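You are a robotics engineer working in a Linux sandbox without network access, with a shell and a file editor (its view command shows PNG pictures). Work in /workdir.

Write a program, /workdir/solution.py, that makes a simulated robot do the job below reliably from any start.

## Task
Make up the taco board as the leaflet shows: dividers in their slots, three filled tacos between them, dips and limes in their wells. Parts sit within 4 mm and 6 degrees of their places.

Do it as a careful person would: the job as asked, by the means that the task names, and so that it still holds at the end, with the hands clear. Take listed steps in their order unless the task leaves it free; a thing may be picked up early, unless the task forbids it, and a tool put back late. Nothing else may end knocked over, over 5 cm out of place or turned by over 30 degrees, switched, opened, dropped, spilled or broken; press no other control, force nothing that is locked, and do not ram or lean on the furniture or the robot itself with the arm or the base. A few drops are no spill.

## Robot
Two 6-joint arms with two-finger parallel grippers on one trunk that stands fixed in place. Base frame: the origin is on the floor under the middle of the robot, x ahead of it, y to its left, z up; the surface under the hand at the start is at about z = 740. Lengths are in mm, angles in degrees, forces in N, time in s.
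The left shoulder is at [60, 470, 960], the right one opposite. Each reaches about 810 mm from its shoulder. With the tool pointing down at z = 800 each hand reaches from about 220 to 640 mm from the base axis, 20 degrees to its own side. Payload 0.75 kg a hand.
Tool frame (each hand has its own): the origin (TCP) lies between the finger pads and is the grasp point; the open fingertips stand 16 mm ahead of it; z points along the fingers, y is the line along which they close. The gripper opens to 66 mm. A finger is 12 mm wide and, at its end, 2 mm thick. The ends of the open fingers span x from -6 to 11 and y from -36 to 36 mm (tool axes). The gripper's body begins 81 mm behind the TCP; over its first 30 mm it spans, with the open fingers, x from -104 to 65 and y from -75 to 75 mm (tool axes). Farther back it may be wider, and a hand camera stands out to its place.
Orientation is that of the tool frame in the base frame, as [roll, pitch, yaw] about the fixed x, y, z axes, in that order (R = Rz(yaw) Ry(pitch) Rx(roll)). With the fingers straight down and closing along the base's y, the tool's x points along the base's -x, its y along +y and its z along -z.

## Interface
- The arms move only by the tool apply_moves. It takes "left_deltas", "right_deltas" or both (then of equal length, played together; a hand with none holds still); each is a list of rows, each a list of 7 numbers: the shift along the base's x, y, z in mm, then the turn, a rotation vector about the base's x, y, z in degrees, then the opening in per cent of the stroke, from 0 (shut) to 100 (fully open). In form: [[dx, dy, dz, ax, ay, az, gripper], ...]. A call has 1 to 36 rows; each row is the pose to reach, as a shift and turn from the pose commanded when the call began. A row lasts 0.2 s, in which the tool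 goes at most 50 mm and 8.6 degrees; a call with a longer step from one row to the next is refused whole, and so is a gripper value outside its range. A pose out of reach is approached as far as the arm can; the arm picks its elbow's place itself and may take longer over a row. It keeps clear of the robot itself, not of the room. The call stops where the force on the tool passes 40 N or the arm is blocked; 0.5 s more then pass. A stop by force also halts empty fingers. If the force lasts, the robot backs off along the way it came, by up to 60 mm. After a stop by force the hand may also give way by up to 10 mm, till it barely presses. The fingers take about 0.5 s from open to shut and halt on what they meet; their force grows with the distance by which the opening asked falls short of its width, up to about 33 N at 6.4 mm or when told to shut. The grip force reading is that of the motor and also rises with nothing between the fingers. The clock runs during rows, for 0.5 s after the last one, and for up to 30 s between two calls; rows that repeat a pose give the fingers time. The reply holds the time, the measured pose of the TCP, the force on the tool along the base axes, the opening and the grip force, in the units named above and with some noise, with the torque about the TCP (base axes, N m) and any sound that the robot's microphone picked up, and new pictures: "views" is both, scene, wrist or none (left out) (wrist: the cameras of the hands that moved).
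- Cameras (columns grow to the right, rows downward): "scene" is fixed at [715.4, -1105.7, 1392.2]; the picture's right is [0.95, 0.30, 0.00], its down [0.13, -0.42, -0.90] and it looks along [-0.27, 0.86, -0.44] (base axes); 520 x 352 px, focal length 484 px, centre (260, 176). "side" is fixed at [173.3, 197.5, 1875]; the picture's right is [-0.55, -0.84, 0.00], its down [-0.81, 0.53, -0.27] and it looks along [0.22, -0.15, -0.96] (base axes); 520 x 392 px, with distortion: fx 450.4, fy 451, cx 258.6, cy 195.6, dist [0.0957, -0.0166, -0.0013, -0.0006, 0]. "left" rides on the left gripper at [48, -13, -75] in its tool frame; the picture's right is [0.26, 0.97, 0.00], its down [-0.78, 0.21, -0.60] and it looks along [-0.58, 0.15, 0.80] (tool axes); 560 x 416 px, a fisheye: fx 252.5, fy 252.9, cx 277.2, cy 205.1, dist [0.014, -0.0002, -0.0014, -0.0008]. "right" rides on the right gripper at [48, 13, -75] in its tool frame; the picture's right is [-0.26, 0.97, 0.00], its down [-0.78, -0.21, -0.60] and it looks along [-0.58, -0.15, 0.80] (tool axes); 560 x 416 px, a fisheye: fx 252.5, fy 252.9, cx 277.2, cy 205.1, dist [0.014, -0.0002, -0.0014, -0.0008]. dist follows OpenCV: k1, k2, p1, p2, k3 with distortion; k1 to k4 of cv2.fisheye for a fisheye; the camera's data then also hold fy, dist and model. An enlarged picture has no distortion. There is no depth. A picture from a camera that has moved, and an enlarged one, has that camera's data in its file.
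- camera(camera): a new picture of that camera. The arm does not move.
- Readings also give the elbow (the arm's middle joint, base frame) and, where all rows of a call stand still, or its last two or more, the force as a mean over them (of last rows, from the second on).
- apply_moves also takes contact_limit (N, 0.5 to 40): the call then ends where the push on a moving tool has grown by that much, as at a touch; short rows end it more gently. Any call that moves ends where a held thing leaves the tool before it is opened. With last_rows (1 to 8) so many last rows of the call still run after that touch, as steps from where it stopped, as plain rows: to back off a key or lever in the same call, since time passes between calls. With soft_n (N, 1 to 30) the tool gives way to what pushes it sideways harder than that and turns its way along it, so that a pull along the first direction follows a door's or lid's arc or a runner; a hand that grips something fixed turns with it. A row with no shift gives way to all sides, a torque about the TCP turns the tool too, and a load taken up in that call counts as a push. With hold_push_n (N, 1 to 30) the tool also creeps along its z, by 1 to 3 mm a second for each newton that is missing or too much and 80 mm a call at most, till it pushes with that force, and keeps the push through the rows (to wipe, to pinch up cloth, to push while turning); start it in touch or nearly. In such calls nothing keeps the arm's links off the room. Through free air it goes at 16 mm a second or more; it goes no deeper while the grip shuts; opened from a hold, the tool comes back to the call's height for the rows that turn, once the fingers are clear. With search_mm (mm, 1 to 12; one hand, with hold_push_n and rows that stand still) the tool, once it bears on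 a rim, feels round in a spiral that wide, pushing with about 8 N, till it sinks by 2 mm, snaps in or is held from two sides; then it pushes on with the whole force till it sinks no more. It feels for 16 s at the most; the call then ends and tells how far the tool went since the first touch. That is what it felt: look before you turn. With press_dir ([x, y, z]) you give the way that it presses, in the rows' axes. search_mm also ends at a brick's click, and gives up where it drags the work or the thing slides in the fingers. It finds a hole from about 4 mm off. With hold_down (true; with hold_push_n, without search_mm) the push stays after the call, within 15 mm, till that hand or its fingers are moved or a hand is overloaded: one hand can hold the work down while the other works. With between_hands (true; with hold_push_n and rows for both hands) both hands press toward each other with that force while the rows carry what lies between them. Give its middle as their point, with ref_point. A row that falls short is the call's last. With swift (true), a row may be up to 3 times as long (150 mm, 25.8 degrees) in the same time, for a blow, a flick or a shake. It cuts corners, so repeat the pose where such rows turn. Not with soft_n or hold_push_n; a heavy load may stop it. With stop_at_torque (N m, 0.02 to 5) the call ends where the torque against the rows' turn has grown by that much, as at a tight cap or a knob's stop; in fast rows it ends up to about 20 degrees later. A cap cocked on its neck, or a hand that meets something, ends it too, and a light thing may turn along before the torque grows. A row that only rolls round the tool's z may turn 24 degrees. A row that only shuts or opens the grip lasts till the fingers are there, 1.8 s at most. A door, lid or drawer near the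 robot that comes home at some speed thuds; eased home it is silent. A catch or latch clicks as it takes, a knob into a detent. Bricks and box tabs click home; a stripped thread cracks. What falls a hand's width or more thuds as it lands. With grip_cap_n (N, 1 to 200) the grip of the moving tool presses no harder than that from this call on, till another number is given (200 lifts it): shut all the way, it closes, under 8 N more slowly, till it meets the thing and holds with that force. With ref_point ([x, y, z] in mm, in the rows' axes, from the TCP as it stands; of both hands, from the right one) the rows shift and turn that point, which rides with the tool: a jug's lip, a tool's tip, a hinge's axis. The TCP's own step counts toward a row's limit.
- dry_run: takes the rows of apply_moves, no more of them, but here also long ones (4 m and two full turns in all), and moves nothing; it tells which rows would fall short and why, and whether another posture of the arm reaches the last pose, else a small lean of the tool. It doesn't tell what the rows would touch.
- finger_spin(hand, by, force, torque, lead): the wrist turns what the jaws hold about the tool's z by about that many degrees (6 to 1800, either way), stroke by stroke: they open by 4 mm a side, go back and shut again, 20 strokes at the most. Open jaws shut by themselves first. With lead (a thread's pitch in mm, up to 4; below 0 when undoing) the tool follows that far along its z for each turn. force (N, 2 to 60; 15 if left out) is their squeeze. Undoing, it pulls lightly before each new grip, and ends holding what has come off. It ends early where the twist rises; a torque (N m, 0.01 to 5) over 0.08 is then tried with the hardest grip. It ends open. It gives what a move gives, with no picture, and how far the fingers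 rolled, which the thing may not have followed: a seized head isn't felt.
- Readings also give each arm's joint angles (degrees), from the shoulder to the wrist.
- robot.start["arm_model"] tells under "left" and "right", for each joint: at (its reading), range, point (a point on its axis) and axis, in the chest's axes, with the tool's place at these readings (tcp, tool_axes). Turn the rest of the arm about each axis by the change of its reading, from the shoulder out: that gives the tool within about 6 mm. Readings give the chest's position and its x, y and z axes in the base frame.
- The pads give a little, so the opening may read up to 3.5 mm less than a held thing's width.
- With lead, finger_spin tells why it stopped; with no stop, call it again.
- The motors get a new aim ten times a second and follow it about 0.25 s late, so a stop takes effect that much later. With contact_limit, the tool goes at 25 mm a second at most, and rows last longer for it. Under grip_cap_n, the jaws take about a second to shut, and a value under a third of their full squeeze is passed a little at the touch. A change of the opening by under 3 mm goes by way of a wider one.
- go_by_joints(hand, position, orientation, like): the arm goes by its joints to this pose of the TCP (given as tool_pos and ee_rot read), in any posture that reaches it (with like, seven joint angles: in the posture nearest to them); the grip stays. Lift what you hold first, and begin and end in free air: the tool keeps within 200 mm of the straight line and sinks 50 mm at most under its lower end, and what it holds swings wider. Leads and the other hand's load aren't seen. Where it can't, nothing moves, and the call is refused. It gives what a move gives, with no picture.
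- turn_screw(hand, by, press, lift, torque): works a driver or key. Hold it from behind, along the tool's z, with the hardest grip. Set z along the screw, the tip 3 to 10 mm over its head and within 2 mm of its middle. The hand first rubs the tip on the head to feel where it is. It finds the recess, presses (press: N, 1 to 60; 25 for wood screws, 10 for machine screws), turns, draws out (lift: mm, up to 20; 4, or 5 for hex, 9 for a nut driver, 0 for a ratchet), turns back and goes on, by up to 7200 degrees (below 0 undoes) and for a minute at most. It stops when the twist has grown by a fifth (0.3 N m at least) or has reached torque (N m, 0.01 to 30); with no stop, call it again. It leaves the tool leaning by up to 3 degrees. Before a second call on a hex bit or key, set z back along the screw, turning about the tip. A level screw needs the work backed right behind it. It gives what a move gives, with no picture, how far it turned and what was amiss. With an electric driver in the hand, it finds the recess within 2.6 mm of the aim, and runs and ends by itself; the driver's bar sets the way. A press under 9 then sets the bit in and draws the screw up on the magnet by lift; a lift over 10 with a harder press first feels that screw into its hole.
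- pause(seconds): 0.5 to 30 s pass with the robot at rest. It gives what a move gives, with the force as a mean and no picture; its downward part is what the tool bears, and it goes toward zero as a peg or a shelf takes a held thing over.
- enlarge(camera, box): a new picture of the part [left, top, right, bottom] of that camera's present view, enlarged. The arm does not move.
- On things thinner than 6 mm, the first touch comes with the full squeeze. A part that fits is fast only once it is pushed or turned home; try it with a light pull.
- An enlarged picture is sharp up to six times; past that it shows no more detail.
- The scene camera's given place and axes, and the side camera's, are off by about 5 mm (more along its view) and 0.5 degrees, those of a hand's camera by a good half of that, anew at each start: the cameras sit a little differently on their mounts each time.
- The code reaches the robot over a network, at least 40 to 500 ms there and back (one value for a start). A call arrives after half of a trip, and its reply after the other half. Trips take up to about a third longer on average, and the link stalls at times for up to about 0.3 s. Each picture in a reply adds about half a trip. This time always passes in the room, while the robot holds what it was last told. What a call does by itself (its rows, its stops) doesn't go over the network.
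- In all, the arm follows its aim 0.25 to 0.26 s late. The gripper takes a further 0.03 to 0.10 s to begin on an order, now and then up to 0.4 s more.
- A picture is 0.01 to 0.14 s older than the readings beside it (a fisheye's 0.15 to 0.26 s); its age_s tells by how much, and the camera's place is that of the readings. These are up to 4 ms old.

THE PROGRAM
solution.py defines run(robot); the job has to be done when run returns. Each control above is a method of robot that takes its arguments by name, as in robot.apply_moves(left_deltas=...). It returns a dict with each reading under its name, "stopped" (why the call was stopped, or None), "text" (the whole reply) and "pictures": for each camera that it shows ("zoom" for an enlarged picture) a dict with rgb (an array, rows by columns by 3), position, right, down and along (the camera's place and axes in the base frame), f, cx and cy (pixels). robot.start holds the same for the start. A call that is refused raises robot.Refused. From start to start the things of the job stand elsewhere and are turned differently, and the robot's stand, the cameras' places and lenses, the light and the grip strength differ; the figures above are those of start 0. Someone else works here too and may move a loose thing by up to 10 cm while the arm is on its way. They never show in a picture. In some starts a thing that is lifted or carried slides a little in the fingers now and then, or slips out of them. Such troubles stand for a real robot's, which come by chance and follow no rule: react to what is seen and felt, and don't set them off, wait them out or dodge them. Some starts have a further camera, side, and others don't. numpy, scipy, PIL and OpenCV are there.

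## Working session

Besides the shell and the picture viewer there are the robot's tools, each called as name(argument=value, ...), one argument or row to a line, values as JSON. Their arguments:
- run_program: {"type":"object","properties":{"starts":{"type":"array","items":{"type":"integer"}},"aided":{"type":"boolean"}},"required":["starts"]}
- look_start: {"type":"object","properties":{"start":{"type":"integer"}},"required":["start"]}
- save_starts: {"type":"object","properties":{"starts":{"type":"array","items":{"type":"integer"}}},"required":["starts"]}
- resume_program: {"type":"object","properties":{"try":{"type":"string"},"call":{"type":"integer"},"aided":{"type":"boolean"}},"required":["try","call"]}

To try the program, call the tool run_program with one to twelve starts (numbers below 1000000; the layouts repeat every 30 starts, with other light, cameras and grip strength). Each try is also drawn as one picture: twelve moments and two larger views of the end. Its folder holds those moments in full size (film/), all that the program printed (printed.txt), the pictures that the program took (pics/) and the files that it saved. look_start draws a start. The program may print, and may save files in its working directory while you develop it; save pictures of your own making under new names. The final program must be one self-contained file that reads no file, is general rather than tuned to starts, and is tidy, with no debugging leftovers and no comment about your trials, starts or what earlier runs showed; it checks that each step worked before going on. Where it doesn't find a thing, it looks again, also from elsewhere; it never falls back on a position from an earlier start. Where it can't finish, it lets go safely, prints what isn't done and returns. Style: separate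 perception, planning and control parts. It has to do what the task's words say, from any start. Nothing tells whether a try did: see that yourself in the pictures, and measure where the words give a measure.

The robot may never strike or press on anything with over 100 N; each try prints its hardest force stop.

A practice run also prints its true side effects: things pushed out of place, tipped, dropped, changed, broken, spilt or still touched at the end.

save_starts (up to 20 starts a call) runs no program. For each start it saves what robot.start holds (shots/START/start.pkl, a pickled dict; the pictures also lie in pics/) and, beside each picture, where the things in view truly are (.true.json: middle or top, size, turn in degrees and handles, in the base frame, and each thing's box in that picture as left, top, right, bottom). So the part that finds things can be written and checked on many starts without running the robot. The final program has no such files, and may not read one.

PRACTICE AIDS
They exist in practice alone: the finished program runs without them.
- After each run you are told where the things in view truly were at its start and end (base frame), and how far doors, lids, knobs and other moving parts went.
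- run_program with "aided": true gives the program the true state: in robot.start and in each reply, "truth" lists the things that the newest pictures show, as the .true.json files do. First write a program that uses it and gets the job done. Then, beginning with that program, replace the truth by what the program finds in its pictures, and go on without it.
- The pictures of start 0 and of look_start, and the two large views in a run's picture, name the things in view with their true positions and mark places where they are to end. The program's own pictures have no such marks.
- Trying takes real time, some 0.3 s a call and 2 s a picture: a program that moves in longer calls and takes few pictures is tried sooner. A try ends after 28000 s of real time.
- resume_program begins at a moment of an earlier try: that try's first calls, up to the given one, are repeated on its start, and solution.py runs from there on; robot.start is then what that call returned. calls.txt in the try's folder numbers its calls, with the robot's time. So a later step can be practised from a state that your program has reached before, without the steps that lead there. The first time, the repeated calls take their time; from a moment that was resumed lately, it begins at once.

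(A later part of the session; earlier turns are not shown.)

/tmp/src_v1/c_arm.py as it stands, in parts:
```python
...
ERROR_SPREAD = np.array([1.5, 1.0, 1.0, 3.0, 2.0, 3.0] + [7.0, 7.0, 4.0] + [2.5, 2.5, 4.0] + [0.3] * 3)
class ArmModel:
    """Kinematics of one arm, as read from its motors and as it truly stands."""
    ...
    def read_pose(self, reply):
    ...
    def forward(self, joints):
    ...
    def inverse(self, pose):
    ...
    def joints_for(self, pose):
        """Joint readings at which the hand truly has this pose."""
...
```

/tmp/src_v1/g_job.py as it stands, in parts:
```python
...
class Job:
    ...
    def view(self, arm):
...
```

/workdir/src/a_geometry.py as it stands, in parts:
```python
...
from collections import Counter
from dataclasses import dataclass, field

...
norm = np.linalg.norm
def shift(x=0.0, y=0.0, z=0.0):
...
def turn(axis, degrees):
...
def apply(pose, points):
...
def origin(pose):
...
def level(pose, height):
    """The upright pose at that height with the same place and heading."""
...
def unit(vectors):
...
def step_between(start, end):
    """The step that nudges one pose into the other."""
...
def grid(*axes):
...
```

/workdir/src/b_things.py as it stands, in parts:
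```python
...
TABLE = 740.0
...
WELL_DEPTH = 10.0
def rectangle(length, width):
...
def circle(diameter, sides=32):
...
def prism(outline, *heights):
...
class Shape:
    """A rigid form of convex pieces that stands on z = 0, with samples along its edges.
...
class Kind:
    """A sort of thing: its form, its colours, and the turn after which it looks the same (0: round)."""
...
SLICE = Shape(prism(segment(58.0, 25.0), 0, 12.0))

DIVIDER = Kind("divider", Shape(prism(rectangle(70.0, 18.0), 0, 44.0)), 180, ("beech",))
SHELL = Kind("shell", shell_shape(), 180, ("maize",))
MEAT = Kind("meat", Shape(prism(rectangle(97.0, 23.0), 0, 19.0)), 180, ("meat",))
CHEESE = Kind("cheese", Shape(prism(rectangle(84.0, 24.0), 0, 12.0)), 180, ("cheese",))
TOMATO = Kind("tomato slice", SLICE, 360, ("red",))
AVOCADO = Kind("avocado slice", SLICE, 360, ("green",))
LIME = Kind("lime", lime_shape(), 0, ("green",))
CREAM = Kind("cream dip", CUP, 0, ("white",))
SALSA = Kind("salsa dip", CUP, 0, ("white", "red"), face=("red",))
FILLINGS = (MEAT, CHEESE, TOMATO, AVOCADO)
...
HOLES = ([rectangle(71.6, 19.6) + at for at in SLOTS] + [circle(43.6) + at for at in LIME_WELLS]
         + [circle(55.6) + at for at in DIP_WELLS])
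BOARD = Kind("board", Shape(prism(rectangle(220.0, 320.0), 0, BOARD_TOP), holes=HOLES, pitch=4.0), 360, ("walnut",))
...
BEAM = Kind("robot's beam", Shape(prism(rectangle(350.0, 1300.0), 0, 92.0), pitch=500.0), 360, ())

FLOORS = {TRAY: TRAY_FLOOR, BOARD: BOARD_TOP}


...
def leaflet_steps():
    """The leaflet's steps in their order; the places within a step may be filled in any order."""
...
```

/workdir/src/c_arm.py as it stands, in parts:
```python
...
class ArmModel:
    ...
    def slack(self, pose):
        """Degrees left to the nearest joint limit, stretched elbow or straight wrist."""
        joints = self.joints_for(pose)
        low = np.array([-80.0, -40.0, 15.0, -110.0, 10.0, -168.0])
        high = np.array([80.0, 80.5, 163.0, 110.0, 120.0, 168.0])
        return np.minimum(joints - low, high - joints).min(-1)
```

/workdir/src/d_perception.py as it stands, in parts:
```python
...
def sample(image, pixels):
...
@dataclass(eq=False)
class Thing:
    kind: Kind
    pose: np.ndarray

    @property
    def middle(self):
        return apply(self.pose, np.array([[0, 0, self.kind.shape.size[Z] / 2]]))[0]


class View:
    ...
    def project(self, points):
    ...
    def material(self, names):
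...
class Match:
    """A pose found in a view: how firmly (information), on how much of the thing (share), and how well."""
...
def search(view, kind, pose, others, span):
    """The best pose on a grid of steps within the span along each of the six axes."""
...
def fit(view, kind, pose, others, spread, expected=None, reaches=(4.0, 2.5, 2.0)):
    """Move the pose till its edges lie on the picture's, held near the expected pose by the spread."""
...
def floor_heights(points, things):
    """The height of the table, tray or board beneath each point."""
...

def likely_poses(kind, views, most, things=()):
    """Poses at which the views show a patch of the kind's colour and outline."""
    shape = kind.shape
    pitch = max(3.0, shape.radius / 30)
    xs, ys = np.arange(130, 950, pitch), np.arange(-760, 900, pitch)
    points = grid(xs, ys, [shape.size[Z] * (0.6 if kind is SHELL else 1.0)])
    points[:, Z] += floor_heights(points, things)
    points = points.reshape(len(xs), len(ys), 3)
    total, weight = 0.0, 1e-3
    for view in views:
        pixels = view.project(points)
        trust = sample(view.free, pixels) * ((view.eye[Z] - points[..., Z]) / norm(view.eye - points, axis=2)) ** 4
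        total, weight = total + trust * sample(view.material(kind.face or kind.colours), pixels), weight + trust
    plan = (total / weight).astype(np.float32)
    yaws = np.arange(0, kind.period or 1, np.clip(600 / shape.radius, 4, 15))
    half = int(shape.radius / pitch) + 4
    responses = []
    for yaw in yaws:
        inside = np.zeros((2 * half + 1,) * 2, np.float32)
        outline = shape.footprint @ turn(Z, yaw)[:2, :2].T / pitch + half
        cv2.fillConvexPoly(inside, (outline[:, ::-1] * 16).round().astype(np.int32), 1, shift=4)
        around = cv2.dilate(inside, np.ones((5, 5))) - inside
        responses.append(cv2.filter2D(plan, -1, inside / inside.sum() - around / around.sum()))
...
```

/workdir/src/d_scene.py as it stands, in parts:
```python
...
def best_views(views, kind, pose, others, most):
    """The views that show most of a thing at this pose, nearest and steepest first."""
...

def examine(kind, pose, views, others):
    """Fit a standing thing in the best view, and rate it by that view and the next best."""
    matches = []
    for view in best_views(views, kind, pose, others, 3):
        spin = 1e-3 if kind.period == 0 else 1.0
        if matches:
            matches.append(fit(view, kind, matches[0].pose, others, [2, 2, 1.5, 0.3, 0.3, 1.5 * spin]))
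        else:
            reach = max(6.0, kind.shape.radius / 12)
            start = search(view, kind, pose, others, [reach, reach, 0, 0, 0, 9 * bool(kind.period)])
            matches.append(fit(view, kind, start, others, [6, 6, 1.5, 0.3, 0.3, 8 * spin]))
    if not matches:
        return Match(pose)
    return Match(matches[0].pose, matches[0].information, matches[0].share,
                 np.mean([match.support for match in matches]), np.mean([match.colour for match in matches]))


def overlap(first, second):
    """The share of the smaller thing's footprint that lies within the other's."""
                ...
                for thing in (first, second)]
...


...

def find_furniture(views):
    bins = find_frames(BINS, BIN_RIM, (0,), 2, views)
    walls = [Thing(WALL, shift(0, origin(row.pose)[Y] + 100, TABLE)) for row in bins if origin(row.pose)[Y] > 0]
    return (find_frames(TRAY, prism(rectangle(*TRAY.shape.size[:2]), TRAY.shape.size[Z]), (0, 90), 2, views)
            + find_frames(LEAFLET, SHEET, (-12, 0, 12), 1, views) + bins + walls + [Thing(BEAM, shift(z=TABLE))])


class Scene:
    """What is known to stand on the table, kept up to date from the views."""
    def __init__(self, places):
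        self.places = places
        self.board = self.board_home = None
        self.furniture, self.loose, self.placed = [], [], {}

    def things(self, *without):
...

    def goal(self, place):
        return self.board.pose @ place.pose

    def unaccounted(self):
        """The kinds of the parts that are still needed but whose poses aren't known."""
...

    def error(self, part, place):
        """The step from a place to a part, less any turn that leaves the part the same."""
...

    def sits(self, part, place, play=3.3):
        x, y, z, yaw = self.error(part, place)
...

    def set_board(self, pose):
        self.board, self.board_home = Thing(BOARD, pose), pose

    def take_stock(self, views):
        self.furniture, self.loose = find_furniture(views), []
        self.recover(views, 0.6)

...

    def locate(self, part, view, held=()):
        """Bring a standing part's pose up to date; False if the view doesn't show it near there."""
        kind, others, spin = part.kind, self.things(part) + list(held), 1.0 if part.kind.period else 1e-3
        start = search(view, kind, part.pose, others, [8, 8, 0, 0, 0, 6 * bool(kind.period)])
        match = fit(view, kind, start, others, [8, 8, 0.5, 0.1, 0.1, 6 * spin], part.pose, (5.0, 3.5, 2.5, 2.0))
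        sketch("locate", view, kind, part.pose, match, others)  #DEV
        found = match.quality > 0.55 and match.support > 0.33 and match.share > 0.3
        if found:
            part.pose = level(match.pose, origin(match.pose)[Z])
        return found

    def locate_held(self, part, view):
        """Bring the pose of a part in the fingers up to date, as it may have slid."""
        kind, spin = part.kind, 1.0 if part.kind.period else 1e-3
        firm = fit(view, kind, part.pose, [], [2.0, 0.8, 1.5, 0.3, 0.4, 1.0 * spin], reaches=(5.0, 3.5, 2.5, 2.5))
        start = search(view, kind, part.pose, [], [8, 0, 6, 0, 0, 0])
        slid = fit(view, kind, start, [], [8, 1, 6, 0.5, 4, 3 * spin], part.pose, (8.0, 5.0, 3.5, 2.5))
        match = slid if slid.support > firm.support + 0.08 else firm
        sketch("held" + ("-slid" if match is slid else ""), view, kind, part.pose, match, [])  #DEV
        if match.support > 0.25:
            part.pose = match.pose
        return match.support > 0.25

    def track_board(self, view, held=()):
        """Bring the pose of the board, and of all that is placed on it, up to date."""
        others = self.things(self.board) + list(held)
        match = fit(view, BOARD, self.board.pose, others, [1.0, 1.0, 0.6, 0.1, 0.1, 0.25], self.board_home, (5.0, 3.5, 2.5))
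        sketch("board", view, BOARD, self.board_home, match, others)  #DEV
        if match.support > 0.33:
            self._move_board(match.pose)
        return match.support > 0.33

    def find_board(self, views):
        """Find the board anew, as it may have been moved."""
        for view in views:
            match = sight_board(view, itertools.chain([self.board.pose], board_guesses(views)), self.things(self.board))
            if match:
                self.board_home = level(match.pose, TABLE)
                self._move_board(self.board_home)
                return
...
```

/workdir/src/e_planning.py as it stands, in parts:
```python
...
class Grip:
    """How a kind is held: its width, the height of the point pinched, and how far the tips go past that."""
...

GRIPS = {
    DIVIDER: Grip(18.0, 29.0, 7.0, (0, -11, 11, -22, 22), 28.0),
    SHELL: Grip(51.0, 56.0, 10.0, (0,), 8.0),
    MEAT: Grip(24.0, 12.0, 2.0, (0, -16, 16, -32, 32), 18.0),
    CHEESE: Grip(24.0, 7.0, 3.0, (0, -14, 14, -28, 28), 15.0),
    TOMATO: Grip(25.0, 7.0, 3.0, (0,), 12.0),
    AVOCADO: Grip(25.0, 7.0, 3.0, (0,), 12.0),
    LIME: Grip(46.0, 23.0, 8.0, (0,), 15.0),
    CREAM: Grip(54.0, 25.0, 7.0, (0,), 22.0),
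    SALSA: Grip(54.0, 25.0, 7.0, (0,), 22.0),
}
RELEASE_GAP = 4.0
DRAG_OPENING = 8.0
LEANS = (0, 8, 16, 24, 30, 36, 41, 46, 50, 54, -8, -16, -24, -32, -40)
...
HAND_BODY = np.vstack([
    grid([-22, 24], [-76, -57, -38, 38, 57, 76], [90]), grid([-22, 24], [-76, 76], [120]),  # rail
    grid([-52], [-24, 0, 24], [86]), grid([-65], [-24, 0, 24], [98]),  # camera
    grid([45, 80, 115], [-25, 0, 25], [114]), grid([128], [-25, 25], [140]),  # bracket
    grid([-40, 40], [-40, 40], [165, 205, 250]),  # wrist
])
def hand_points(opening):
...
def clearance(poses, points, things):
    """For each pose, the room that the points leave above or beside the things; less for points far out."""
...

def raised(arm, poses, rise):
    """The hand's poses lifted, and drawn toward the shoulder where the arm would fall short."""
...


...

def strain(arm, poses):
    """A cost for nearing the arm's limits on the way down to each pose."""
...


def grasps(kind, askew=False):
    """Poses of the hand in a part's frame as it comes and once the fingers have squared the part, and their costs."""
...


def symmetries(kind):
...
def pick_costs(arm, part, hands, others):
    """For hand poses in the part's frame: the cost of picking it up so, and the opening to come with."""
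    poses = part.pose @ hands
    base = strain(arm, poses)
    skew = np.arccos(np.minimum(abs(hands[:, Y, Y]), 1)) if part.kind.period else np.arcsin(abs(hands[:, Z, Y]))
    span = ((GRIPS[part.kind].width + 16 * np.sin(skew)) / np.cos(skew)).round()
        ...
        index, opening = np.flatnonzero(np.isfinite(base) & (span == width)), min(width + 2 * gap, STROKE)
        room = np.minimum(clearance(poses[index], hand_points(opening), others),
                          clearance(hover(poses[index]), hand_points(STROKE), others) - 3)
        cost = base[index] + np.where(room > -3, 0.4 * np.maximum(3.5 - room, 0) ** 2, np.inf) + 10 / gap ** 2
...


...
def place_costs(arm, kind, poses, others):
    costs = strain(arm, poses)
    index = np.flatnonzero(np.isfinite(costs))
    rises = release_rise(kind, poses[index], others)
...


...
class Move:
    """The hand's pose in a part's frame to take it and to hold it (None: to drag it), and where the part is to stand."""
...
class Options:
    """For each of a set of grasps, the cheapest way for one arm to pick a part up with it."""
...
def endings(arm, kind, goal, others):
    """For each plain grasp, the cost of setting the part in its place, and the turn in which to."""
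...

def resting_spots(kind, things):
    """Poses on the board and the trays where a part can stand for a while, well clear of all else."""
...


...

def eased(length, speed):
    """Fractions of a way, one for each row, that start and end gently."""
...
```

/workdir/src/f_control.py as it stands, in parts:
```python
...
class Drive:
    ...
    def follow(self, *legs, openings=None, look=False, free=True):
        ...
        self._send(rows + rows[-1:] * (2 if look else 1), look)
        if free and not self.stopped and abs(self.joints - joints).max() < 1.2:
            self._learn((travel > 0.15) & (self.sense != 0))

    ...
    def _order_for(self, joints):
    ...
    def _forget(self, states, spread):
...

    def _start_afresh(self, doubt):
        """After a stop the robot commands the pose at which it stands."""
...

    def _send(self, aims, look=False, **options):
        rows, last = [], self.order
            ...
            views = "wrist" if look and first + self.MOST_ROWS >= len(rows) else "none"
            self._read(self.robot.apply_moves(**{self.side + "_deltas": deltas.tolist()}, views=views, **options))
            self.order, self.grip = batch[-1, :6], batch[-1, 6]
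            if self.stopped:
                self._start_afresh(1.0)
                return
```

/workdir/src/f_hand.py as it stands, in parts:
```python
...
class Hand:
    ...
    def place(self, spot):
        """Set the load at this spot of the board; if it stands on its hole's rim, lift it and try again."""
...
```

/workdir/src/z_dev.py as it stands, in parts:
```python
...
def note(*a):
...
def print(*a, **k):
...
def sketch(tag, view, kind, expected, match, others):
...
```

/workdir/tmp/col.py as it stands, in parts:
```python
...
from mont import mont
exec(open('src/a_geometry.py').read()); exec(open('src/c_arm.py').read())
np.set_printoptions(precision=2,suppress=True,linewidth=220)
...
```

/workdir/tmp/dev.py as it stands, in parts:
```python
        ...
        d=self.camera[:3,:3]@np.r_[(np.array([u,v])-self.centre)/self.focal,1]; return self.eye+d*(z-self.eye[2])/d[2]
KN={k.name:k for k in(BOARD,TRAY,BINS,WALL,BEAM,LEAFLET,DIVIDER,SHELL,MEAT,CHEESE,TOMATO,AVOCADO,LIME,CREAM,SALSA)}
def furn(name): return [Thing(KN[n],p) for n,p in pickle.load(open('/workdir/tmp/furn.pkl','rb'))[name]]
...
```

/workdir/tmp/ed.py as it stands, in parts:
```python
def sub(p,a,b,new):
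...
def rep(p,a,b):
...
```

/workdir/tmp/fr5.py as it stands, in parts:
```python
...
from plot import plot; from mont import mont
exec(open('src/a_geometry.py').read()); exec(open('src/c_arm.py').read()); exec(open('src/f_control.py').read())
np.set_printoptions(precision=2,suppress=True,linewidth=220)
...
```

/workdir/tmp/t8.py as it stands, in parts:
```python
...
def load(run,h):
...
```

```bash
cd /workdir && export OMP_NUM_THREADS=1 && cp -r src tmp/src_013 && python3 - <<'E'
import sys; sys.path.insert(0,'tmp')
from ed import *
rep('a_geometry.py','import dataclass, field','import dataclass, field, replace')
rep('b_things.py','''DIVIDER = Kind("divider", Shape(prism(rectangle(70.0, 18.0), 0, 44.0)), 180, ("beech",))''','''DIVIDER = Kind("divider", Shape(prism(rectangle(70.0, 18.0), 0, 44.0), edge_radius=1.2), 180, ("beech",))''')
rep('b_things.py','''Shape(prism(rectangle(97.0, 23.0), 0, 19.0)), 180''','''Shape(prism(rectangle(97.0, 23.2), 0, 18.8), edge_radius=2.4), 180''')
rep('b_things.py','''Shape(prism(rectangle(84.0, 24.0), 0, 12.0)), 180''','''Shape(prism(rectangle(84.0, 24.0), 0, 12.0), edge_radius=0.4), 180''')
rep('b_things.py','''
FLOORS = {''','''ARM_FOOT = Kind("arm's foot", Shape(prism(circle(210.0, 12), 0, 175.0), prism(circle(170.0, 12), 0, 300.0), pitch=500.0),
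                0, ())

FLOORS = {''')
rep('c_arm.py','110.0, 120.0, 168.0','110.0, 106.0, 168.0')
rep('d_perception.py','''class Thing:
    kind: Kind
    pose: np.ndarray
''','''class Thing:
    """A thing where it stands, and the poses in which a hand has failed to move it."""

    kind: Kind
    pose: np.ndarray
    failures: list = field(default_factory=list)
''')
rep('d_scene.py','''def find_furniture(views):
''','''ROBOT_BODY = [Thing(BEAM, shift(z=TABLE))] + [Thing(ARM_FOOT, shift(60.0, y, TABLE)) for y in (470.0, -470.0)]


def find_furniture(views):
''')
rep('d_scene.py',' + bins + walls + [Thing(BEAM, shift(z=TABLE))])',' + bins + walls + ROBOT_BODY)')
sub('d_scene.py','    def goal(self, place):','    def unaccounted','''    def shell_at(self, place):
        """The place of the shell that holds a filling's place, or None."""
        return next((other for other in self.placed if other.kind is SHELL and place.kind in FILLINGS
                     and origin(other.pose)[Y] == origin(place.pose)[Y]), None)

    def goal(self, place):
        """The pose for a place; a filling goes half the way with its shell."""
        shell = self.shell_at(place)
        x, y, _, yaw = self.error(self.placed[shell], shell) / 2 if shell else np.zeros(4)
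        return self.board.pose @ place.pose @ shift(x, y) @ turn(Z, yaw)

''')
sub('d_scene.py','    def sits(','    def set_board','''    def sits(self, part, place, play):
        x, y, z, yaw = self.error(part, place)
        return part.kind is place.kind and np.hypot(x, y) < play and abs(z) < 3 and abs(yaw) < 2 + play

''')
sub('d_scene.py','    def locate(self','    def track_board','''    def locate(self, part, view, held=()):
        """Bring a standing part's pose up to date; False if the view doesn't show it near there."""
        others = self.things(part) + list(held)
        match = home_in(view, part.kind, part.pose, others, 0.5)
        sketch("locate", view, part.kind, part.pose, match, others)  #DEV
        found = match.quality > 0.47 and match.support > 0.24 and match.share > 0.3
        if found:
            part.pose = shift(z=origin(part.pose)[Z] - origin(match.pose)[Z]) @ match.pose
        return found

    def check_seat(self, part, view):
        """See whether a part thought to be down in its hole rests on the rim instead, at one side or all round."""
        kind, others = part.kind, self.things(part)
        slope = np.degrees(WELL_DEPTH / kind.shape.size[X])
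        perches = [shift(z=WELL_DEPTH)] + [turn(Z, yaw) @ shift(1.5, 0, WELL_DEPTH / 2) @ turn(Y, -slope) @ turn(Z, -yaw)
                                           for yaw in range(0, 360, kind.period or 60)]
        seated, *perched = [fit(view, kind, part.pose @ change, others, [3, 3, 0.5, 0.3, 0.3, 2 if kind.period else 1e-3],
                                reaches=(7.0, 4.0, 2.5, 2.0)) for change in [np.eye(4)] + perches]
        best = max(perched, key=lambda match: match.support)
        note("  seat", seated.support, np.array([match.support for match in perched]) * 100)  #DEV
        if best.support > seated.support + 0.08:
            part.pose = best.pose

    def locate_held(self, part, view):
        """Bring the pose of a part in the fingers up to date, as it may have slid; a slice is squeezed narrower."""
        kind, spin = part.kind, 1.0 if part.kind.period else 1e-3
        if kind.shape is SLICE:
            kind = replace(kind, shape=Shape(SLICE.corners * [1, min((view.opening + 0.5) / SLICE.size[Y], 1), 1]))
        firm = fit(view, kind, part.pose, [], [2.0, 0.8, 0.5, 0.3, 0.4, 1.0 * spin], reaches=(5.0, 3.5, 2.5, 2.5))
        start = search(view, kind, part.pose, [], [8, 0, 6, 0, 0, 0])
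        slid = fit(view, kind, start, [], [6, 1, 6, 0.5, 5, 3 * spin], part.pose, (8.0, 5.0, 3.5, 2.5))
        match = slid if slid.support > 1.3 * firm.support + 0.03 else firm
        sketch("held" + ("-slid" if match is slid else ""), view, kind, part.pose, match, [])  #DEV
        if match is firm and slid.support > firm.support + 0.06: note("      (slid", step_between(part.pose, slid.pose), slid.support)  #DEV
        if match.support > 0.25:
            part.pose = match.pose
        return match.support > 0.25

''')
sub('d_scene.py','def examine(','def overlap','''def home_in(view, kind, pose, others, height_spread):
    """Fit a standing thing, searching on from each result till it stays."""
    reach, spin = max(8.0, kind.shape.radius / 4), 1.0 if kind.period else 1e-3
    for _ in range(5):
        start = search(view, kind, pose, others, [reach, 7, 0, 0, 0, 7 * bool(kind.period)])
        match = fit(view, kind, start, others, [8, 8, height_spread, 0.1, 0.1, 7 * spin], pose, (5.0, 3.5, 2.5, 2.0))
        if abs(step_between(pose, match.pose)[[X, Y, 5]]).max() < 3.5:
            break
        pose = level(match.pose, origin(pose)[Z])
    return match


def examine(kind, pose, views, others):
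    """Fit a standing thing in the best view, and rate it by that view and the next best."""
    views = best_views(views, kind, pose, others, 3)
    if not views:
        return Match(pose)
    first = home_in(views[0], kind, pose, others, 1.5)
    spread = [2, 2, 1.5, 0.3, 0.3, 1.5 if kind.period else 1e-3]
    matches = [first] + [fit(view, kind, first.pose, others, spread) for view in views[1:]]
    return replace(first, support=np.mean([match.support for match in matches]),
                   colour=np.mean([match.colour for match in matches]))


''')
# control
rep('f_control.py','''        if free and not self.stopped and abs(self.joints - joints).max() < 1.2:
''','''        if free and not self.stopped and abs(self.joints - joints).max() < 3.0:
''')
sub('f_control.py','    def _start_afresh','    def _send','''    def _start_afresh(self, order, doubt):
        """Take this to be what the robot commands, after a call that did not run to its end."""
        self.order, self.stopped = order, True
        self._forget(self.OFFSET, doubt * np.array([1, 1, 1, 0.2, 0.2, 0.2]))

    def _read(self, reply):
        self.joints = self.model.inverse(self.model.read_pose(reply))
        self.opening = reply[self.side + "_opening"]
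        self.picture = (reply.get("pictures") or {}).get(self.side)
        self.stopped = False
        if reply.get("stopped"):
            self.sense = np.zeros(6)
            self._start_afresh(self.joints, 1.0)
        elif "out of reach" in reply.get("text", ""):
            self._start_afresh(self._order_for(self.joints), 5.0)

''')
rep('f_control.py','''            self._read(self.robot.apply_moves(**{self.side + "_deltas": deltas.tolist()}, views=views, **options))
            self.order, self.grip = batch[-1, :6], batch[-1, 6]
            if self.stopped:
                self._start_afresh(1.0)
                return
''','''            reply = self.robot.apply_moves(**{self.side + "_deltas": deltas.tolist()}, views=views, **options)
            self.order, self.grip = batch[-1, :6], batch[-1, 6]
            self._read(reply)
            if self.stopped:
                return
''')
E
grep -n "move\|PRINT" runs/013_start34/log.txt | cut -c1-150 | sed -n 8,30p; grep calibrated runs/013*/log.txt; python3 - <<'E'
import pickle,numpy as np
L=pickle.load(open('/workdir/tmp/layouts.pkl','rb'))
print([ (n,L[n][0][1][:2,3].round().astype(int).tolist(),len(L[n])) for n in range(30)])
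print([k for k,p in L[4]])
E
```

```text
126:[95 342s] move meat left relay 7.29 38.0 [621.5 -37.2 744. ] [509.8 103.  764.7] [180.   0. -41.] [30.7 -0.  12.1]
133:[103 367s] move meat left final 2.5 38.0 [508.4 104.1 764.7] [541.6 317.5 767.8] [180.   0. -16.] [-0.6  0.  10.8]
148:[112 414s] move meat right drag 1.52 8.0 [ 604.2 -139.6  744. ] [ 582.6 -127.1  744. ] [ 30.   0. -24.] [ 4.7  2.7 21.4]
150:[113 419s] PRINT Looking again: the meat has shifted.
151:[113 419s] move meat right drag 1.48 8.0 [ 598.2 -137.4  743.5] [ 576.5 -124.9  743.5] [ 30.   0. -24.] [ 4.7  2.7 21.4]
156:[119 454s] move meat right drag 1.82 8.0 [ 578.8 -127.5  743.1] [ 591.3 -105.9  743.1] [ 30.   0. -24.] [ 4.7  2.7 21.4]
161:[125 488s] move meat right drag 1.53 8.0 [ 593.4 -108.1  742.8] [ 580.9 -129.8  742.8] [ 30.   0. -24.] [ 4.7  2.7 21.4]
166:[131 524s] move meat right drag 1.72 8.0 [ 580.8 -128.8  742.7] [ 580.8 -103.8  742.7] [ 30.   0. -24.] [ 4.7  2.7 21.4]
171:[137 560s] move meat right drag 1.87 8.0 [ 583.9 -109.9  742.5] [ 605.6 -122.4  742.5] [ 30.   0. -24.] [ 4.7  2.7 21.4]
176:[143 597s] move meat right drag 1.52 8.0 [ 601.3 -117.6  742.7] [ 579.6 -130.1  742.7] [ 30.   0. -24.] [ 4.7  2.7 21.4]
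181:[149 634s] move meat right drag 1.68 8.0 [ 579.6 -129.8  742.6] [ 579.6 -104.8  742.6] [ 30.   0. -24.] [ 4.7  2.7 21.4]
186:[155 671s] move meat right drag 1.66 8.0 [ 582.6 -108.7  742.7] [ 595.1 -130.4  742.7] [ 30.   0. -24.] [ 4.7  2.7 21.4]
192:[162 708s] move meat right drag 1.85 8.0 [ 591.2 -129.   742.6] [ 591.2 -104.   742.6] [ 30.   0. -24.] [ 4.7  2.7 21.4]
197:[168 744s] move meat right drag 1.53 8.0 [ 593.5 -109.   742.7] [ 581.  -130.6  742.7] [ 30.   0. -24.] [ 4.7  2.7 21.4]
202:[174 781s] move meat right drag 1.8 8.0 [ 578.1 -128.2  742.7] [ 590.6 -106.6  742.7] [ 30.   0. -24.] [ 4.7  2.7 21.4]
207:[180 816s] move meat right drag 1.51 8.0 [ 591.4 -108.5  742.7] [ 578.9 -130.2  742.7] [ 30.   0. -24.] [ 4.7  2.7 21.4]
212:[186 854s] move meat right drag 1.8 8.0 [ 577.9 -128.7  742.7] [ 590.4 -107.1  742.7] [ 30.   0. -24.] [ 4.7  2.7 21.4]
217:[192 888s] move meat right drag 1.51 8.0 [ 592.3 -109.9  742.6] [ 579.8 -131.5  742.6] [ 30.   0. -24.] [ 4.7  2.7 21.4]
222:[198 924s] move meat right drag 1.8 8.0 [ 578.7 -129.8  742.7] [ 591.2 -108.2  742.7] [ 30.   0. -24.] [ 4.7  2.7 21.4]
227:[204 959s] move meat right drag 1.65 8.0 [ 590.9 -112.3  742.8] [ 578.4 -133.9  742.8] [ 30.   0. -24.] [ 4.7  2.7 21.4]
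233:[211 997s] move meat right drag 1.76 8.0 [ 577.1 -132.4  742.7] [ 589.6 -110.7  742.7] [ 30.   0. -24.] [ 4.7  2.7 21.4]
238:[217 1029s] move meat right drag 1.77 8.0 [ 592.  -113.3  742.6] [ 579.5 -134.9  742.6] [ 30.   0. -24.] [ 4.7  2.7 21.4]
243:[223 1065s] move meat right drag 1.77 8.0 [ 578.2 -132.8  742.6] [ 590.7 -111.2  742.6] [ 30.   0. -24.] [ 4.7  2.7 21.4]
runs/013_start33/log.txt:[25 124s] calibrated [415.8  93.4 740. ] 5.43
runs/013_start34/log.txt:[24 113s] calibrated [510.1 214.3 740. ] 0.8
runs/013_start49/log.txt:[25 127s] calibrated [438.  103.1 740. ] -2.9
runs/013_start57/log.txt:[25 124s] calibrated [417.6 147.8 740. ] -3.87
runs/013_start90/log.txt:[25 115s] calibrated [455.   98.6 740. ] 1.71
runs/013_start91/log.txt:[25 117s] calibrated [386.4 161.9 740. ] -1.04
[(0, [455, 98], 28), (1, [386, 162], 28), (2, [530, 110], 28), (3, [418, 94], 28), (4, [507, 212], 17), (5, [505, 59], 17), (6, [452, 150], 17), (7, [405, 44], 28), (8, [410, 6], 17), (9, [515, 47], 28), (10, [414, 94], 17), (11, [398, 38], 17), (12, [423, 97], 28), (13, [454, 50], 17), (14, [388, 109], 28), (15, [492, 54], 28), (16, [485, 56], 17), (17, [539, -3], 17), (18, [468, 97], 17), (19, [437, 104], 28), (20, [472, 196], 17), (21, [473, 92], 17), (22, [505, 148], 28), (23, [464, 95], 17), (24, [553, 147], 17), (25, [500, 107], 17), (26, [497, 151], 28), (27, [417, 148], 28), (28, [454, 100], 17), (29, [464, 159], 28)]
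['board', 'divider', 'divider', 'divider', 'divider', 'shell', 'meat', 'cheese', 'tomato slice', 'shell', 'meat', 'cheese', 'avocado slice', 'shell', 'meat', 'cheese', "robot's beam"]
```

```bash
cd /workdir && export OMP_NUM_THREADS=1 && python3 - <<'E'
import sys; sys.path.insert(0,'tmp')
from ed import *
# ---- perception: plan view and bare table
sub('d_perception.py','def likely_poses(','    yaws = np.arange','''def coverage(colours, points, views):
    """How surely the views, the steepest above all, show these colours at the points."""
    total, weight = 0.0, 1e-3
    for view in views:
        pixels = view.project(points)
        trust = sample(view.free, pixels) * unit(view.eye - points)[..., Z] ** 4
        total, weight = total + trust * sample(view.material(colours), pixels), weight + trust
    return (total / weight).astype(np.float32)


def bare_table(views):
    """Points between the arms around which the views show nothing but the table."""
    points = grid(np.arange(250, 500, 24), np.arange(-216, 217, 24), [TABLE])
    around = points[:, None] + grid(*[np.arange(-45, 46, 10)] * 2, [0])
    return points[(coverage(("table",), around, views) > 0.3).mean(1) > 0.9]


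def likely_poses(kind, views, most, things=()):
    """Poses at which the views show a patch of the kind's colour and outline."""
    shape = kind.shape
    pitch = max(3.0, shape.radius / 30)
    xs, ys = np.arange(130, 950, pitch), np.arange(-760, 900, pitch)
    points = grid(xs, ys, [shape.size[Z] * (0.6 if kind is SHELL else 1.0)])
    points[:, Z] += floor_heights(points, things)
    plan = coverage(kind.face or kind.colours, points.reshape(len(xs), len(ys), 3), views)
''')
rep('d_scene.py','''        self.furniture, self.loose, self.placed = [], [], {}
''','''        self.furniture, self.loose, self.placed = list(ROBOT_BODY), [], {}
        self.bare = np.zeros((0, 3))
''')
rep('d_scene.py','''        self.furniture, self.loose = find_furniture(views), []
''','''        self.furniture, self.bare, self.loose = find_furniture(views), bare_table(views), []
''')
# ---- planning
sub('e_planning.py','GRIPS = {','LEANS =','''GRIPS = {
    DIVIDER: Grip(18.0, 29.0, 7.0, (0, -11, 11, -22, 22), 28.0),
    SHELL: Grip(51.0, 56.0, 10.0, (0,), 6.0),
    MEAT: Grip(25.0, 12.0, 2.0, (0, -16, 16, -32, 32), 10.0),
    CHEESE: Grip(24.0, 7.0, 3.0, (0, -14, 14, -28, 28), 8.0),
    TOMATO: Grip(25.0, 7.0, 3.0, (0,), 3.5),
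    AVOCADO: Grip(25.0, 7.0, 3.0, (0,), 3.5),
    LIME: Grip(46.0, 23.0, 8.0, (0,), 6.0),
    CREAM: Grip(54.0, 25.0, 7.0, (0,), 14.0),
    SALSA: Grip(54.0, 25.0, 7.0, (0,), 14.0),
}
RELEASE_GAP = 3.5
''')
sub('e_planning.py','def raised(','def raised(arm','') if False else None
rep('e_planning.py','''def raised(arm, poses, rise):''','''def hand_room(arm, poses, opening, things):
    """The hand's clearance as it truly stands, and from the robot's body as the robot itself reckons it."""
    return np.minimum(clearance(poses, hand_points(opening), things),
                      clearance(arm.forward(arm.joints_for(poses)), HAND_BODY, ROBOT_BODY))


def raised(arm, poses, rise):''')
sub('e_planning.py','def strain(','def grasps(','''def strain(arm, poses, rise=34.0):
    """A cost for nearing the arm's limits on the way down to each pose."""
    slack = np.minimum(arm.slack(poses), arm.slack(shift(z=rise) @ poses))
    return np.where(slack > 0, np.exp(-slack / 6) + (arm.joints_for(poses)[..., 5] / 200) ** 2, np.inf)


def misgiving(part, poses):
    """A cost for coming to a part much as the hand did when it failed."""
    return sum(3 * np.exp(-(step_between(failure, poses) ** 2).sum(1) / 18 ** 2) for failure in part.failures)


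''')
rep('e_planning.py','''    base = strain(arm, poses)
''','''    base = strain(arm, poses) + misgiving(part, poses)
''')
rep('e_planning.py','''        room = np.minimum(clearance(poses[index], hand_points(opening), others),
''','''        room = np.minimum(hand_room(arm, poses[index], opening, others),
''')
rep('e_planning.py','''    costs = strain(arm, poses)
    index''','''    costs = strain(arm, poses, 65.0 if kind in FILLINGS else 45.0)
    index''')
sub('e_planning.py','def resting_spots(','def eased(','''def resting_spots(kind, things, bare):
    """Poses on the board, the trays and the bare table where a part can stand for a while, well clear of all else."""
    turns = turn(Z, np.arange(0, kind.period or 1, 30))
    body = np.vstack([kind.shape.points[::4], [0, 0, 0]]) * [1, 1, 0] + [0, 0, 16]
    body = np.vstack([body, body * [0.5, 0.5, 1]])

    def every_way(points):
        return (shift(*points.T)[:, None] @ turns).reshape(-1, 4, 4)

    def clear(poses, obstacles):
        return poses[clearance(poses, body, [Thing(thing.kind, shift(z=40) @ thing.pose) for thing in obstacles]) > 12]

    spots = [clear(every_way(bare), things)]
    for floor in (thing for thing in things if thing.kind in FLOORS):
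        half = floor.kind.shape.size[:2] / 2
        pitch, margin = (12, 3) if floor.kind is BOARD else (36, 22)
        local = every_way(grid(*[np.arange(-limit, limit, pitch) for limit in half], [FLOORS[floor.kind]]))
        foot = apply(local, prism(kind.shape.footprint, 0))[..., :2]
        fits = (abs(foot) < half - margin).all((1, 2))
        if floor.kind is BOARD:
            core = (foot + foot.mean(1, keepdims=True)) / 2
            for hole in HOLES:
                fits &= ~(abs(core - hole.mean(0)) < np.ptp(hole, axis=0) / 2 + 3).all(2).any(1)
        spots.append(clear(floor.pose @ local[fits], [thing for thing in things if thing.kind not in FLOORS]))
    return np.vstack(spots)


def relays(part, finishes, spots, others, askew):
    """Moves to resting spots from which an arm can take the part on to its place."""
    kind, turns = part.kind, symmetries(part.kind)
    hands, _, own_costs = grasps(kind)

    def reach_costs(arm, poses, costs):
        few = np.argsort(costs)[:12]
        return (strain(arm, spots[:, None, None] @ turns[:, None] @ poses[few]) + costs[few]).min((1, 2))

    starts = [Options(arm, part, others, askew) for arm in finishes]
    bounds = (np.min([reach_costs(start.arm, start.holds, start.costs) for start in starts], 0)
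              + np.min([reach_costs(arm, hands, own_costs + costs) for arm, (costs, _) in finishes.items()], 0))
    moves = []
    for index in np.argsort(bounds)[:60]:
        if bounds[index] + 0.8 >= min((move.cost for move in moves), default=np.inf):
            break
        resting = Thing(kind, spots[index])
        onward = min(Options(arm, resting, others).move(*finish, True).cost for arm, finish in finishes.items())
        for start in starts:
            few = np.argsort(start.costs)[:12]
            costs = np.full((len(turns), len(start.holds)), np.inf)
            costs[:, few] = pick_costs(start.arm, resting, (turns[:, None] @ start.holds[few]).reshape(-1, 4, 4),
                                       others)[0].reshape(len(turns), -1)
            moves.append(start.move(costs.min(0) + onward, resting.pose @ turns[costs.argmin(0)], False))
    return moves


def drag_to(arm, part, goal, others, final):
    """The best way to slide a part to the goal under the fingertips, which are shut to reach into a shell."""
    twist, lean = grid(np.arange(0, 360, 15), LEANS).T
    hands = shift(z=part.kind.shape.size[Z]) @ turn(Z, twist) @ turn(Y, -lean) @ shift(6 * np.sign(lean))
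    opening, costs = 0.0 if final else 8.0, (lean / 45) ** 2 + misgiving(part, part.pose @ hands)
    for share in (0.0, 1.0, 0.5):
        poses = shift(*share * (origin(goal) - origin(part.pose))) @ part.pose @ hands
        costs = costs + strain(arm, poses) / 2
        index = np.flatnonzero(costs < 30)
        costs[index] += np.maximum(3 - hand_room(arm, poses[index], opening, others), 0) ** 2
    return Move(costs.min(), arm, part, hands[costs.argmin()], None, opening, goal, final)


def drags(arm, part, others):
    """Drags after which a part can be picked up better than now, each rated by how well."""
    waist = part.kind.shape.points[::3] * [1, 1, 0] + [0, 0, 6]
    moves, present = [], Options(arm, part, others, True).costs.min()
    for bearing in range(0, 360, 30):
        poses = shift(*np.outer(turn(Z, bearing)[:2, X], np.arange(0, 241, 10))) @ part.pose
        room = clearance(poses, waist, others)
        ends = poses[np.minimum.accumulate(room) >= min(room[0] - 0.5, 5)][:1:-3]
        for rank, move in enumerate(move for end in ends if (move := drag_to(arm, part, end, others, False)).cost < 6):
            onward = Options(arm, Thing(part.kind, move.goal), others, rank == 0).costs.min()
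            if onward < present - 1.5:
                moves.append(replace(move, cost=move.cost + onward + norm(origin(move.goal) - origin(part.pose)) / 80))
    return moves


class Planner:
    """Chooses the next move toward filling a place."""

    def __init__(self, arms, scene):
        self.arms, self.scene = arms, scene

    def next_move(self, place):
        """Set right or clear away what lies on the place, or else fetch a part; None if no move is found."""
        scene = self.scene
        ghost = Thing(place.kind, scene.goal(place))
        for part in sorted(scene.loose, key=lambda part: -part.middle[Z]):
            if part.kind in FILLINGS and scene.sits(part, place, 20):
                return min((drag_to(arm, part, ghost.pose, scene.things(part), True) for arm in self.arms),
                           key=lambda move: move.cost)
            if overlap(part, ghost) > 0:
                own = next(other for other in [place] + scene.places if other.kind is part.kind and other not in scene.placed)
                return self._fetch([part], own, [] if own is place else [ghost])
        return self._fetch([part for part in scene.loose if part.kind is place.kind], place, [])

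    def _fetch(self, parts, place, kept_clear):
        """The best move that brings one of the parts nearer to the place, and into it unless another is to be kept clear."""
        def effort(move):
            return move.cost + (0.0 if move.final else 2.5 if move.hold is not None else 6.0)

        moves, stages = [], [("direct", 7.0), ("relay", 10.0), ("askew", 11.0), ("drag", np.inf)]
        for stage, enough in stages[1:] if kept_clear else stages:
            for part in parts:
                others = self.scene.things(part) + kept_clear
                finishes = {arm: endings(arm, part.kind, self.scene.goal(place), others) for arm in self.arms}
                if stage == "direct":
                    moves += [Options(arm, part, others).move(*finishes[arm], True) for arm in self.arms]
                elif stage != "drag":
                    spots = resting_spots(part.kind, others, self.scene.bare)
                    moves += relays(part, finishes, spots, others, stage == "askew")
                elif part.kind in FILLINGS:
                    moves += [move for arm in self.arms for move in drags(arm, part, others)]
            best = min(moves, key=effort, default=None)
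            if best and effort(best) < enough:
                return best
        return None


''')
E
python3 --version
cat > tmp/q1.py <<'E'
from dev import *
LAY=pickle.load(open('tmp/layouts.pkl','rb')); st=pickle.load(open('shots/0/start.pkl','rb')); arms=[ArmModel(s,st) for s in('left','right')]
for n in map(int,sys.argv[1:]):
    rng=np.random.default_rng(n)
    for a in arms: a.errors=rng.normal(size=15)*ERROR_SPREAD*.7
    T=[Thing(KN[k],p) for k,p in LAY[n%30]]; B=T[0].pose; o=[]; t0=time.time(); steps=leaflet_steps()
    sc=Scene([p for s in steps for p in s]); sc.set_board(B); sc.furniture+=[t for t in T[1:] if t.kind not in GRIPS and t.kind is not BEAM]; sc.loose=[t for t in T if t.kind in GRIPS]
    sc.bare=grid(np.arange(250,500,24),np.arange(-216,217,24),[TABLE]); P=Planner(arms,sc)
    for step in steps:
        o.append('|')
        for pl in step:
            for k in range(4):
                if not [t for t in sc.loose if t.kind is pl.kind]: break
                m=P.next_move(pl)
                if m is None: o.append('FAIL'); break
                lean=np.degrees(np.arcsin(m.grasp[2,0])); sk='d%.0f'%norm(origin(m.goal)-origin(m.part.pose)) if m.hold is None else '~' if abs(m.grasp[2,1])>.01 or (pl.kind.period and abs(m.grasp[0,1])>.01) else ''
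                o.append(f"{m.arm.side[0].upper() if m.final else m.arm.side[0]}{lean:.0f}{sk}{'t' if m.goal[2,3]<741 else ''}"+(f"({m.cost:.0f})" if m.cost>(6 if m.final else 9) else '')); m.part.pose=m.goal
                if m.final:
                    if pl.kind is MEAT:
                        m.part.pose=m.goal@shift(3,2.5); c=P.next_move(pl).cost; m.part.pose=m.goal
                        if c>6: o.append(f'n{c:.0f}')
                    sc.loose.remove(m.part); sc.placed[pl]=m.part; break
    print(n,origin(B)[:2].round(),*o,round(time.time()-t0),flush=True)
E
sed -i 's/WALL,BEAM,LEAFLET/WALL,BEAM,ARM_FOOT,LEAFLET/' tmp/dev.py
python3 tmp/q1.py $(seq 0 14) > tmp/o1.txt 2>&1 & python3 tmp/q1.py $(seq 15 29) > tmp/o2.txt 2>&1; wait; cat tmp/o1.txt tmp/o2.txt
```

```text
Python 3.13.15
0 [455.  98.] | L0 L0 L0 L16 | L8 L8 L8 | r8t L0 r8t L0 R36(6) | L0 r8t L8 R46 | r16t L0 L8 l30d130t L16 | R50 R16 R16 R36 26
1 [386. 162.] | L0 L0 L0 L0 | L0 L0 L0 | L8 r8 L0 r8 L0 | L16 r8 L8 r8 L8 | L-24(10) L8 r-40~(20) L0 | r8 L0 R16 R16 R8 31
2 [530. 110.] | L0 L8 L-16 L-24 | L8 L8 L24 | r16t L8 r24t L8 r39~t(14) L24 n7 | r8t L8 r8t L8 r8t L24 | L0 r0t L8 r-8t L24 | r8t L8 R24 R36 R8 30
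3 [418.  94.] | L0 L0 L0 L8 | L0 L8 L8 | r8t L0 r-8t L0 R30 | r0t L8 r0t L8 R30 | r0 L0 r24 L0 l-24~ L0 | R36 R0 R8 R0 29
4 [507. 212.] | L0 L0 L8 L8 | L8 L8 L8 | r16t L0 L46(7) l50d20t(17) l41~t(16) L8 | L24 r8t L8 r8t L8 | L0 L36 | 13
5 [505.  59.] | L0 L8 L16 l0t R30 | L8 L16 L30 | r0t L8 r8t L8 r41d120t R36 n8 | r8t L8 r8t L8 R36 | r0t L8 L8 | 20
6 [452. 150.] | L0 L0 L0 L0 | L8 L8 L8 | r8t L0 r8t L0 r16t L8 | r0t L8 r8t L8 r8t L8 | L0 L8 | 14
7 [405.  44.] | L0 L0 L0 L-16 | L0 L8 L8 | r8 L0 r41 L0 r8~ L8 | L16 r8 L8 R16 | r24 L0 r0 L0 r0~ L8 | R30 R0 R8 R8 32
8 [410.   6.] | L0 L0 L16 L41 | L8 L8 L24 | r8 L0 R24 R8 | r8 L8 R-24 R8 | L8 L0 | 10
9 [515.  47.] | L8 L8 L24 l0t R30 | L8 L16 L36 | r8t L8 r8t L16 R46 n10 | r8t L8 r0t L16 R36 | r0t L8 r0~t L16 r0t L30 | R50 R16 R24 R8 28
10 [414.  94.] | L0 L0 L0 L8 | L0 L0 L8 | r0t L0 r0t L0 R36 | r0 L8 r0 L8 R36 | r0 L0 l0~ L0 | 32
11 [398.  38.] | L0 L0 L0 L-16 | L0 L8 L8 | r8 L0 R36 R8 | r8 L8 R-40 R-16 | r16 L0 R41 | 10
12 [423.  97.] | L0 L0 L0 L8 | L8 L8 L0 | r8t L0 r16t L0 l41~ L0 | L36(6) r8t L8 R-40 | L0 r8 L0 r16~ L0 | R46 R8 R30 R0 23
13 [454.  50.] | L0 L0 L8 L-24 | L8 L8 L16 | r8t L0 r8t L8 R24 | L0 r0t L8 R16 | r30~ L0 r0 L8 | 12
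14 [388. 109.] | L16 L0 L0 L0 | L8 L0 L0 | R24 R16 R16 | R24 R16 R16 | R30 R24 R16 | r0t L8 r0t L8 R8 R36 21
15 [492.  54.] | L0 L8 L16 l0t R30 | L8 L16 L30 | r0t L8 r8t L16 R36 n10 | r8t L8 r8t L16 r8t L24 | L30 L16 r0 L30 | R41 R8 R16 R8 24
16 [485.  56.] | L0 L0 L16 L30 | L8 L8 L24 | r8t L0 r0t L8 r41~ L24 n7 | L8 r0t L8 R36 | L41 L8 | 10
17 [539.  -3.] | L8 L24 l0t R36 l0t R24 | L16 L36 l8t R36 | r8t L16 R50(6) n12 R30 n10 | r0t L16 r0t L30 R30 | r0t L16 r0t L36 | 12
18 [468.  97.] | L0 L0 L0 L-16 | L8 L8 L8 | r8t L8 r16t L8 r24~t L8 | r8t L8 r8t L8 r0t L8 | L0 r0t L0 | 13
19 [437. 104.] | L0 L0 L0 L8 | L8 L8 L8 | r0t L0 r24 L0 r41d70t r36~ L8 | r0t L8 r0t L8 R41 | L0 L30 r8 L0 | L50 R16 R30 R8 26
20 [472. 196.] | L0 L0 L0 L0 | L8 L8 L8 | L0 L30 r8t L0 | L16 L41 r0t L8 | r8t L0 L24 | 7
21 [473.  92.] | L0 L0 L8 L-16 | L8 L8 L8 | r8t L0 r8t L8 r36~t L8 | L8 r0t L8 R46 | r8t L0 L30 | 11
22 [505. 148.] | L0 L0 L8 L8 | L0 L8 L8 | L30 r16t L8 r24t L8 | r8t L8 r8t L8 r24t L8 | L0 L0 r0t L8 | r8t L8 R30 R41 R16 25
23 [464.  95.] | L0 L0 L0 L-16 | L8 L8 L8 | r0t L8 r8t L8 R46(7) | L41 r0t L8 r46d150t R41 | L0 L0 | 21
24 [553. 147.] | L0 L8 L8 L-24 | L8 L8 L16 | r8t L8 r30~t L8 r46d210t r8t L16 | L8 r8t L8 r8t L16 | L0 r0t L8 | 19
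25 [500. 107.] | L0 L0 L8 L-24 | L8 L8 L16 | r8t L0 r16t L8 r24t L16 | L8 r8t L8 r8t L16 | r8t L0 r0t L8 | 13
26 [497. 151.] | L0 L0 L0 L8 | L8 L8 L8 | r8t L0 r16t L8 r16t L8 | L46(6) r0t L8 r41~t(15) L8 | r8t L0 L0 r8t L8 | r8t L8 R30 R36 R16 31
27 [417. 148.] | L0 L0 L0 L0 | L0 L0 L8 | r8 L8 r8 L8 r8 L8 | L-8 L-8 r45~(20) L8 | L-8 r8 L0 r8 L0 | r8 L8 R24 R24 R36 41
28 [454. 100.] | L0 L0 L0 L8 | L8 L8 L8 | r8t L0 r8t L0 r41d150t r30t L8 | r8t L8 r0t L8 r41~ L8 | r0t L0 r8t L0 | 21
29 [464. 159.] | L0 L0 L0 L8 | L8 L0 L8 | r16t L0 r16t L0 r0t L0 | L24 r0t L8 r46 L8 | L0 r0~ L16 r8t L0 | L46 R24 R30 L8 30
```

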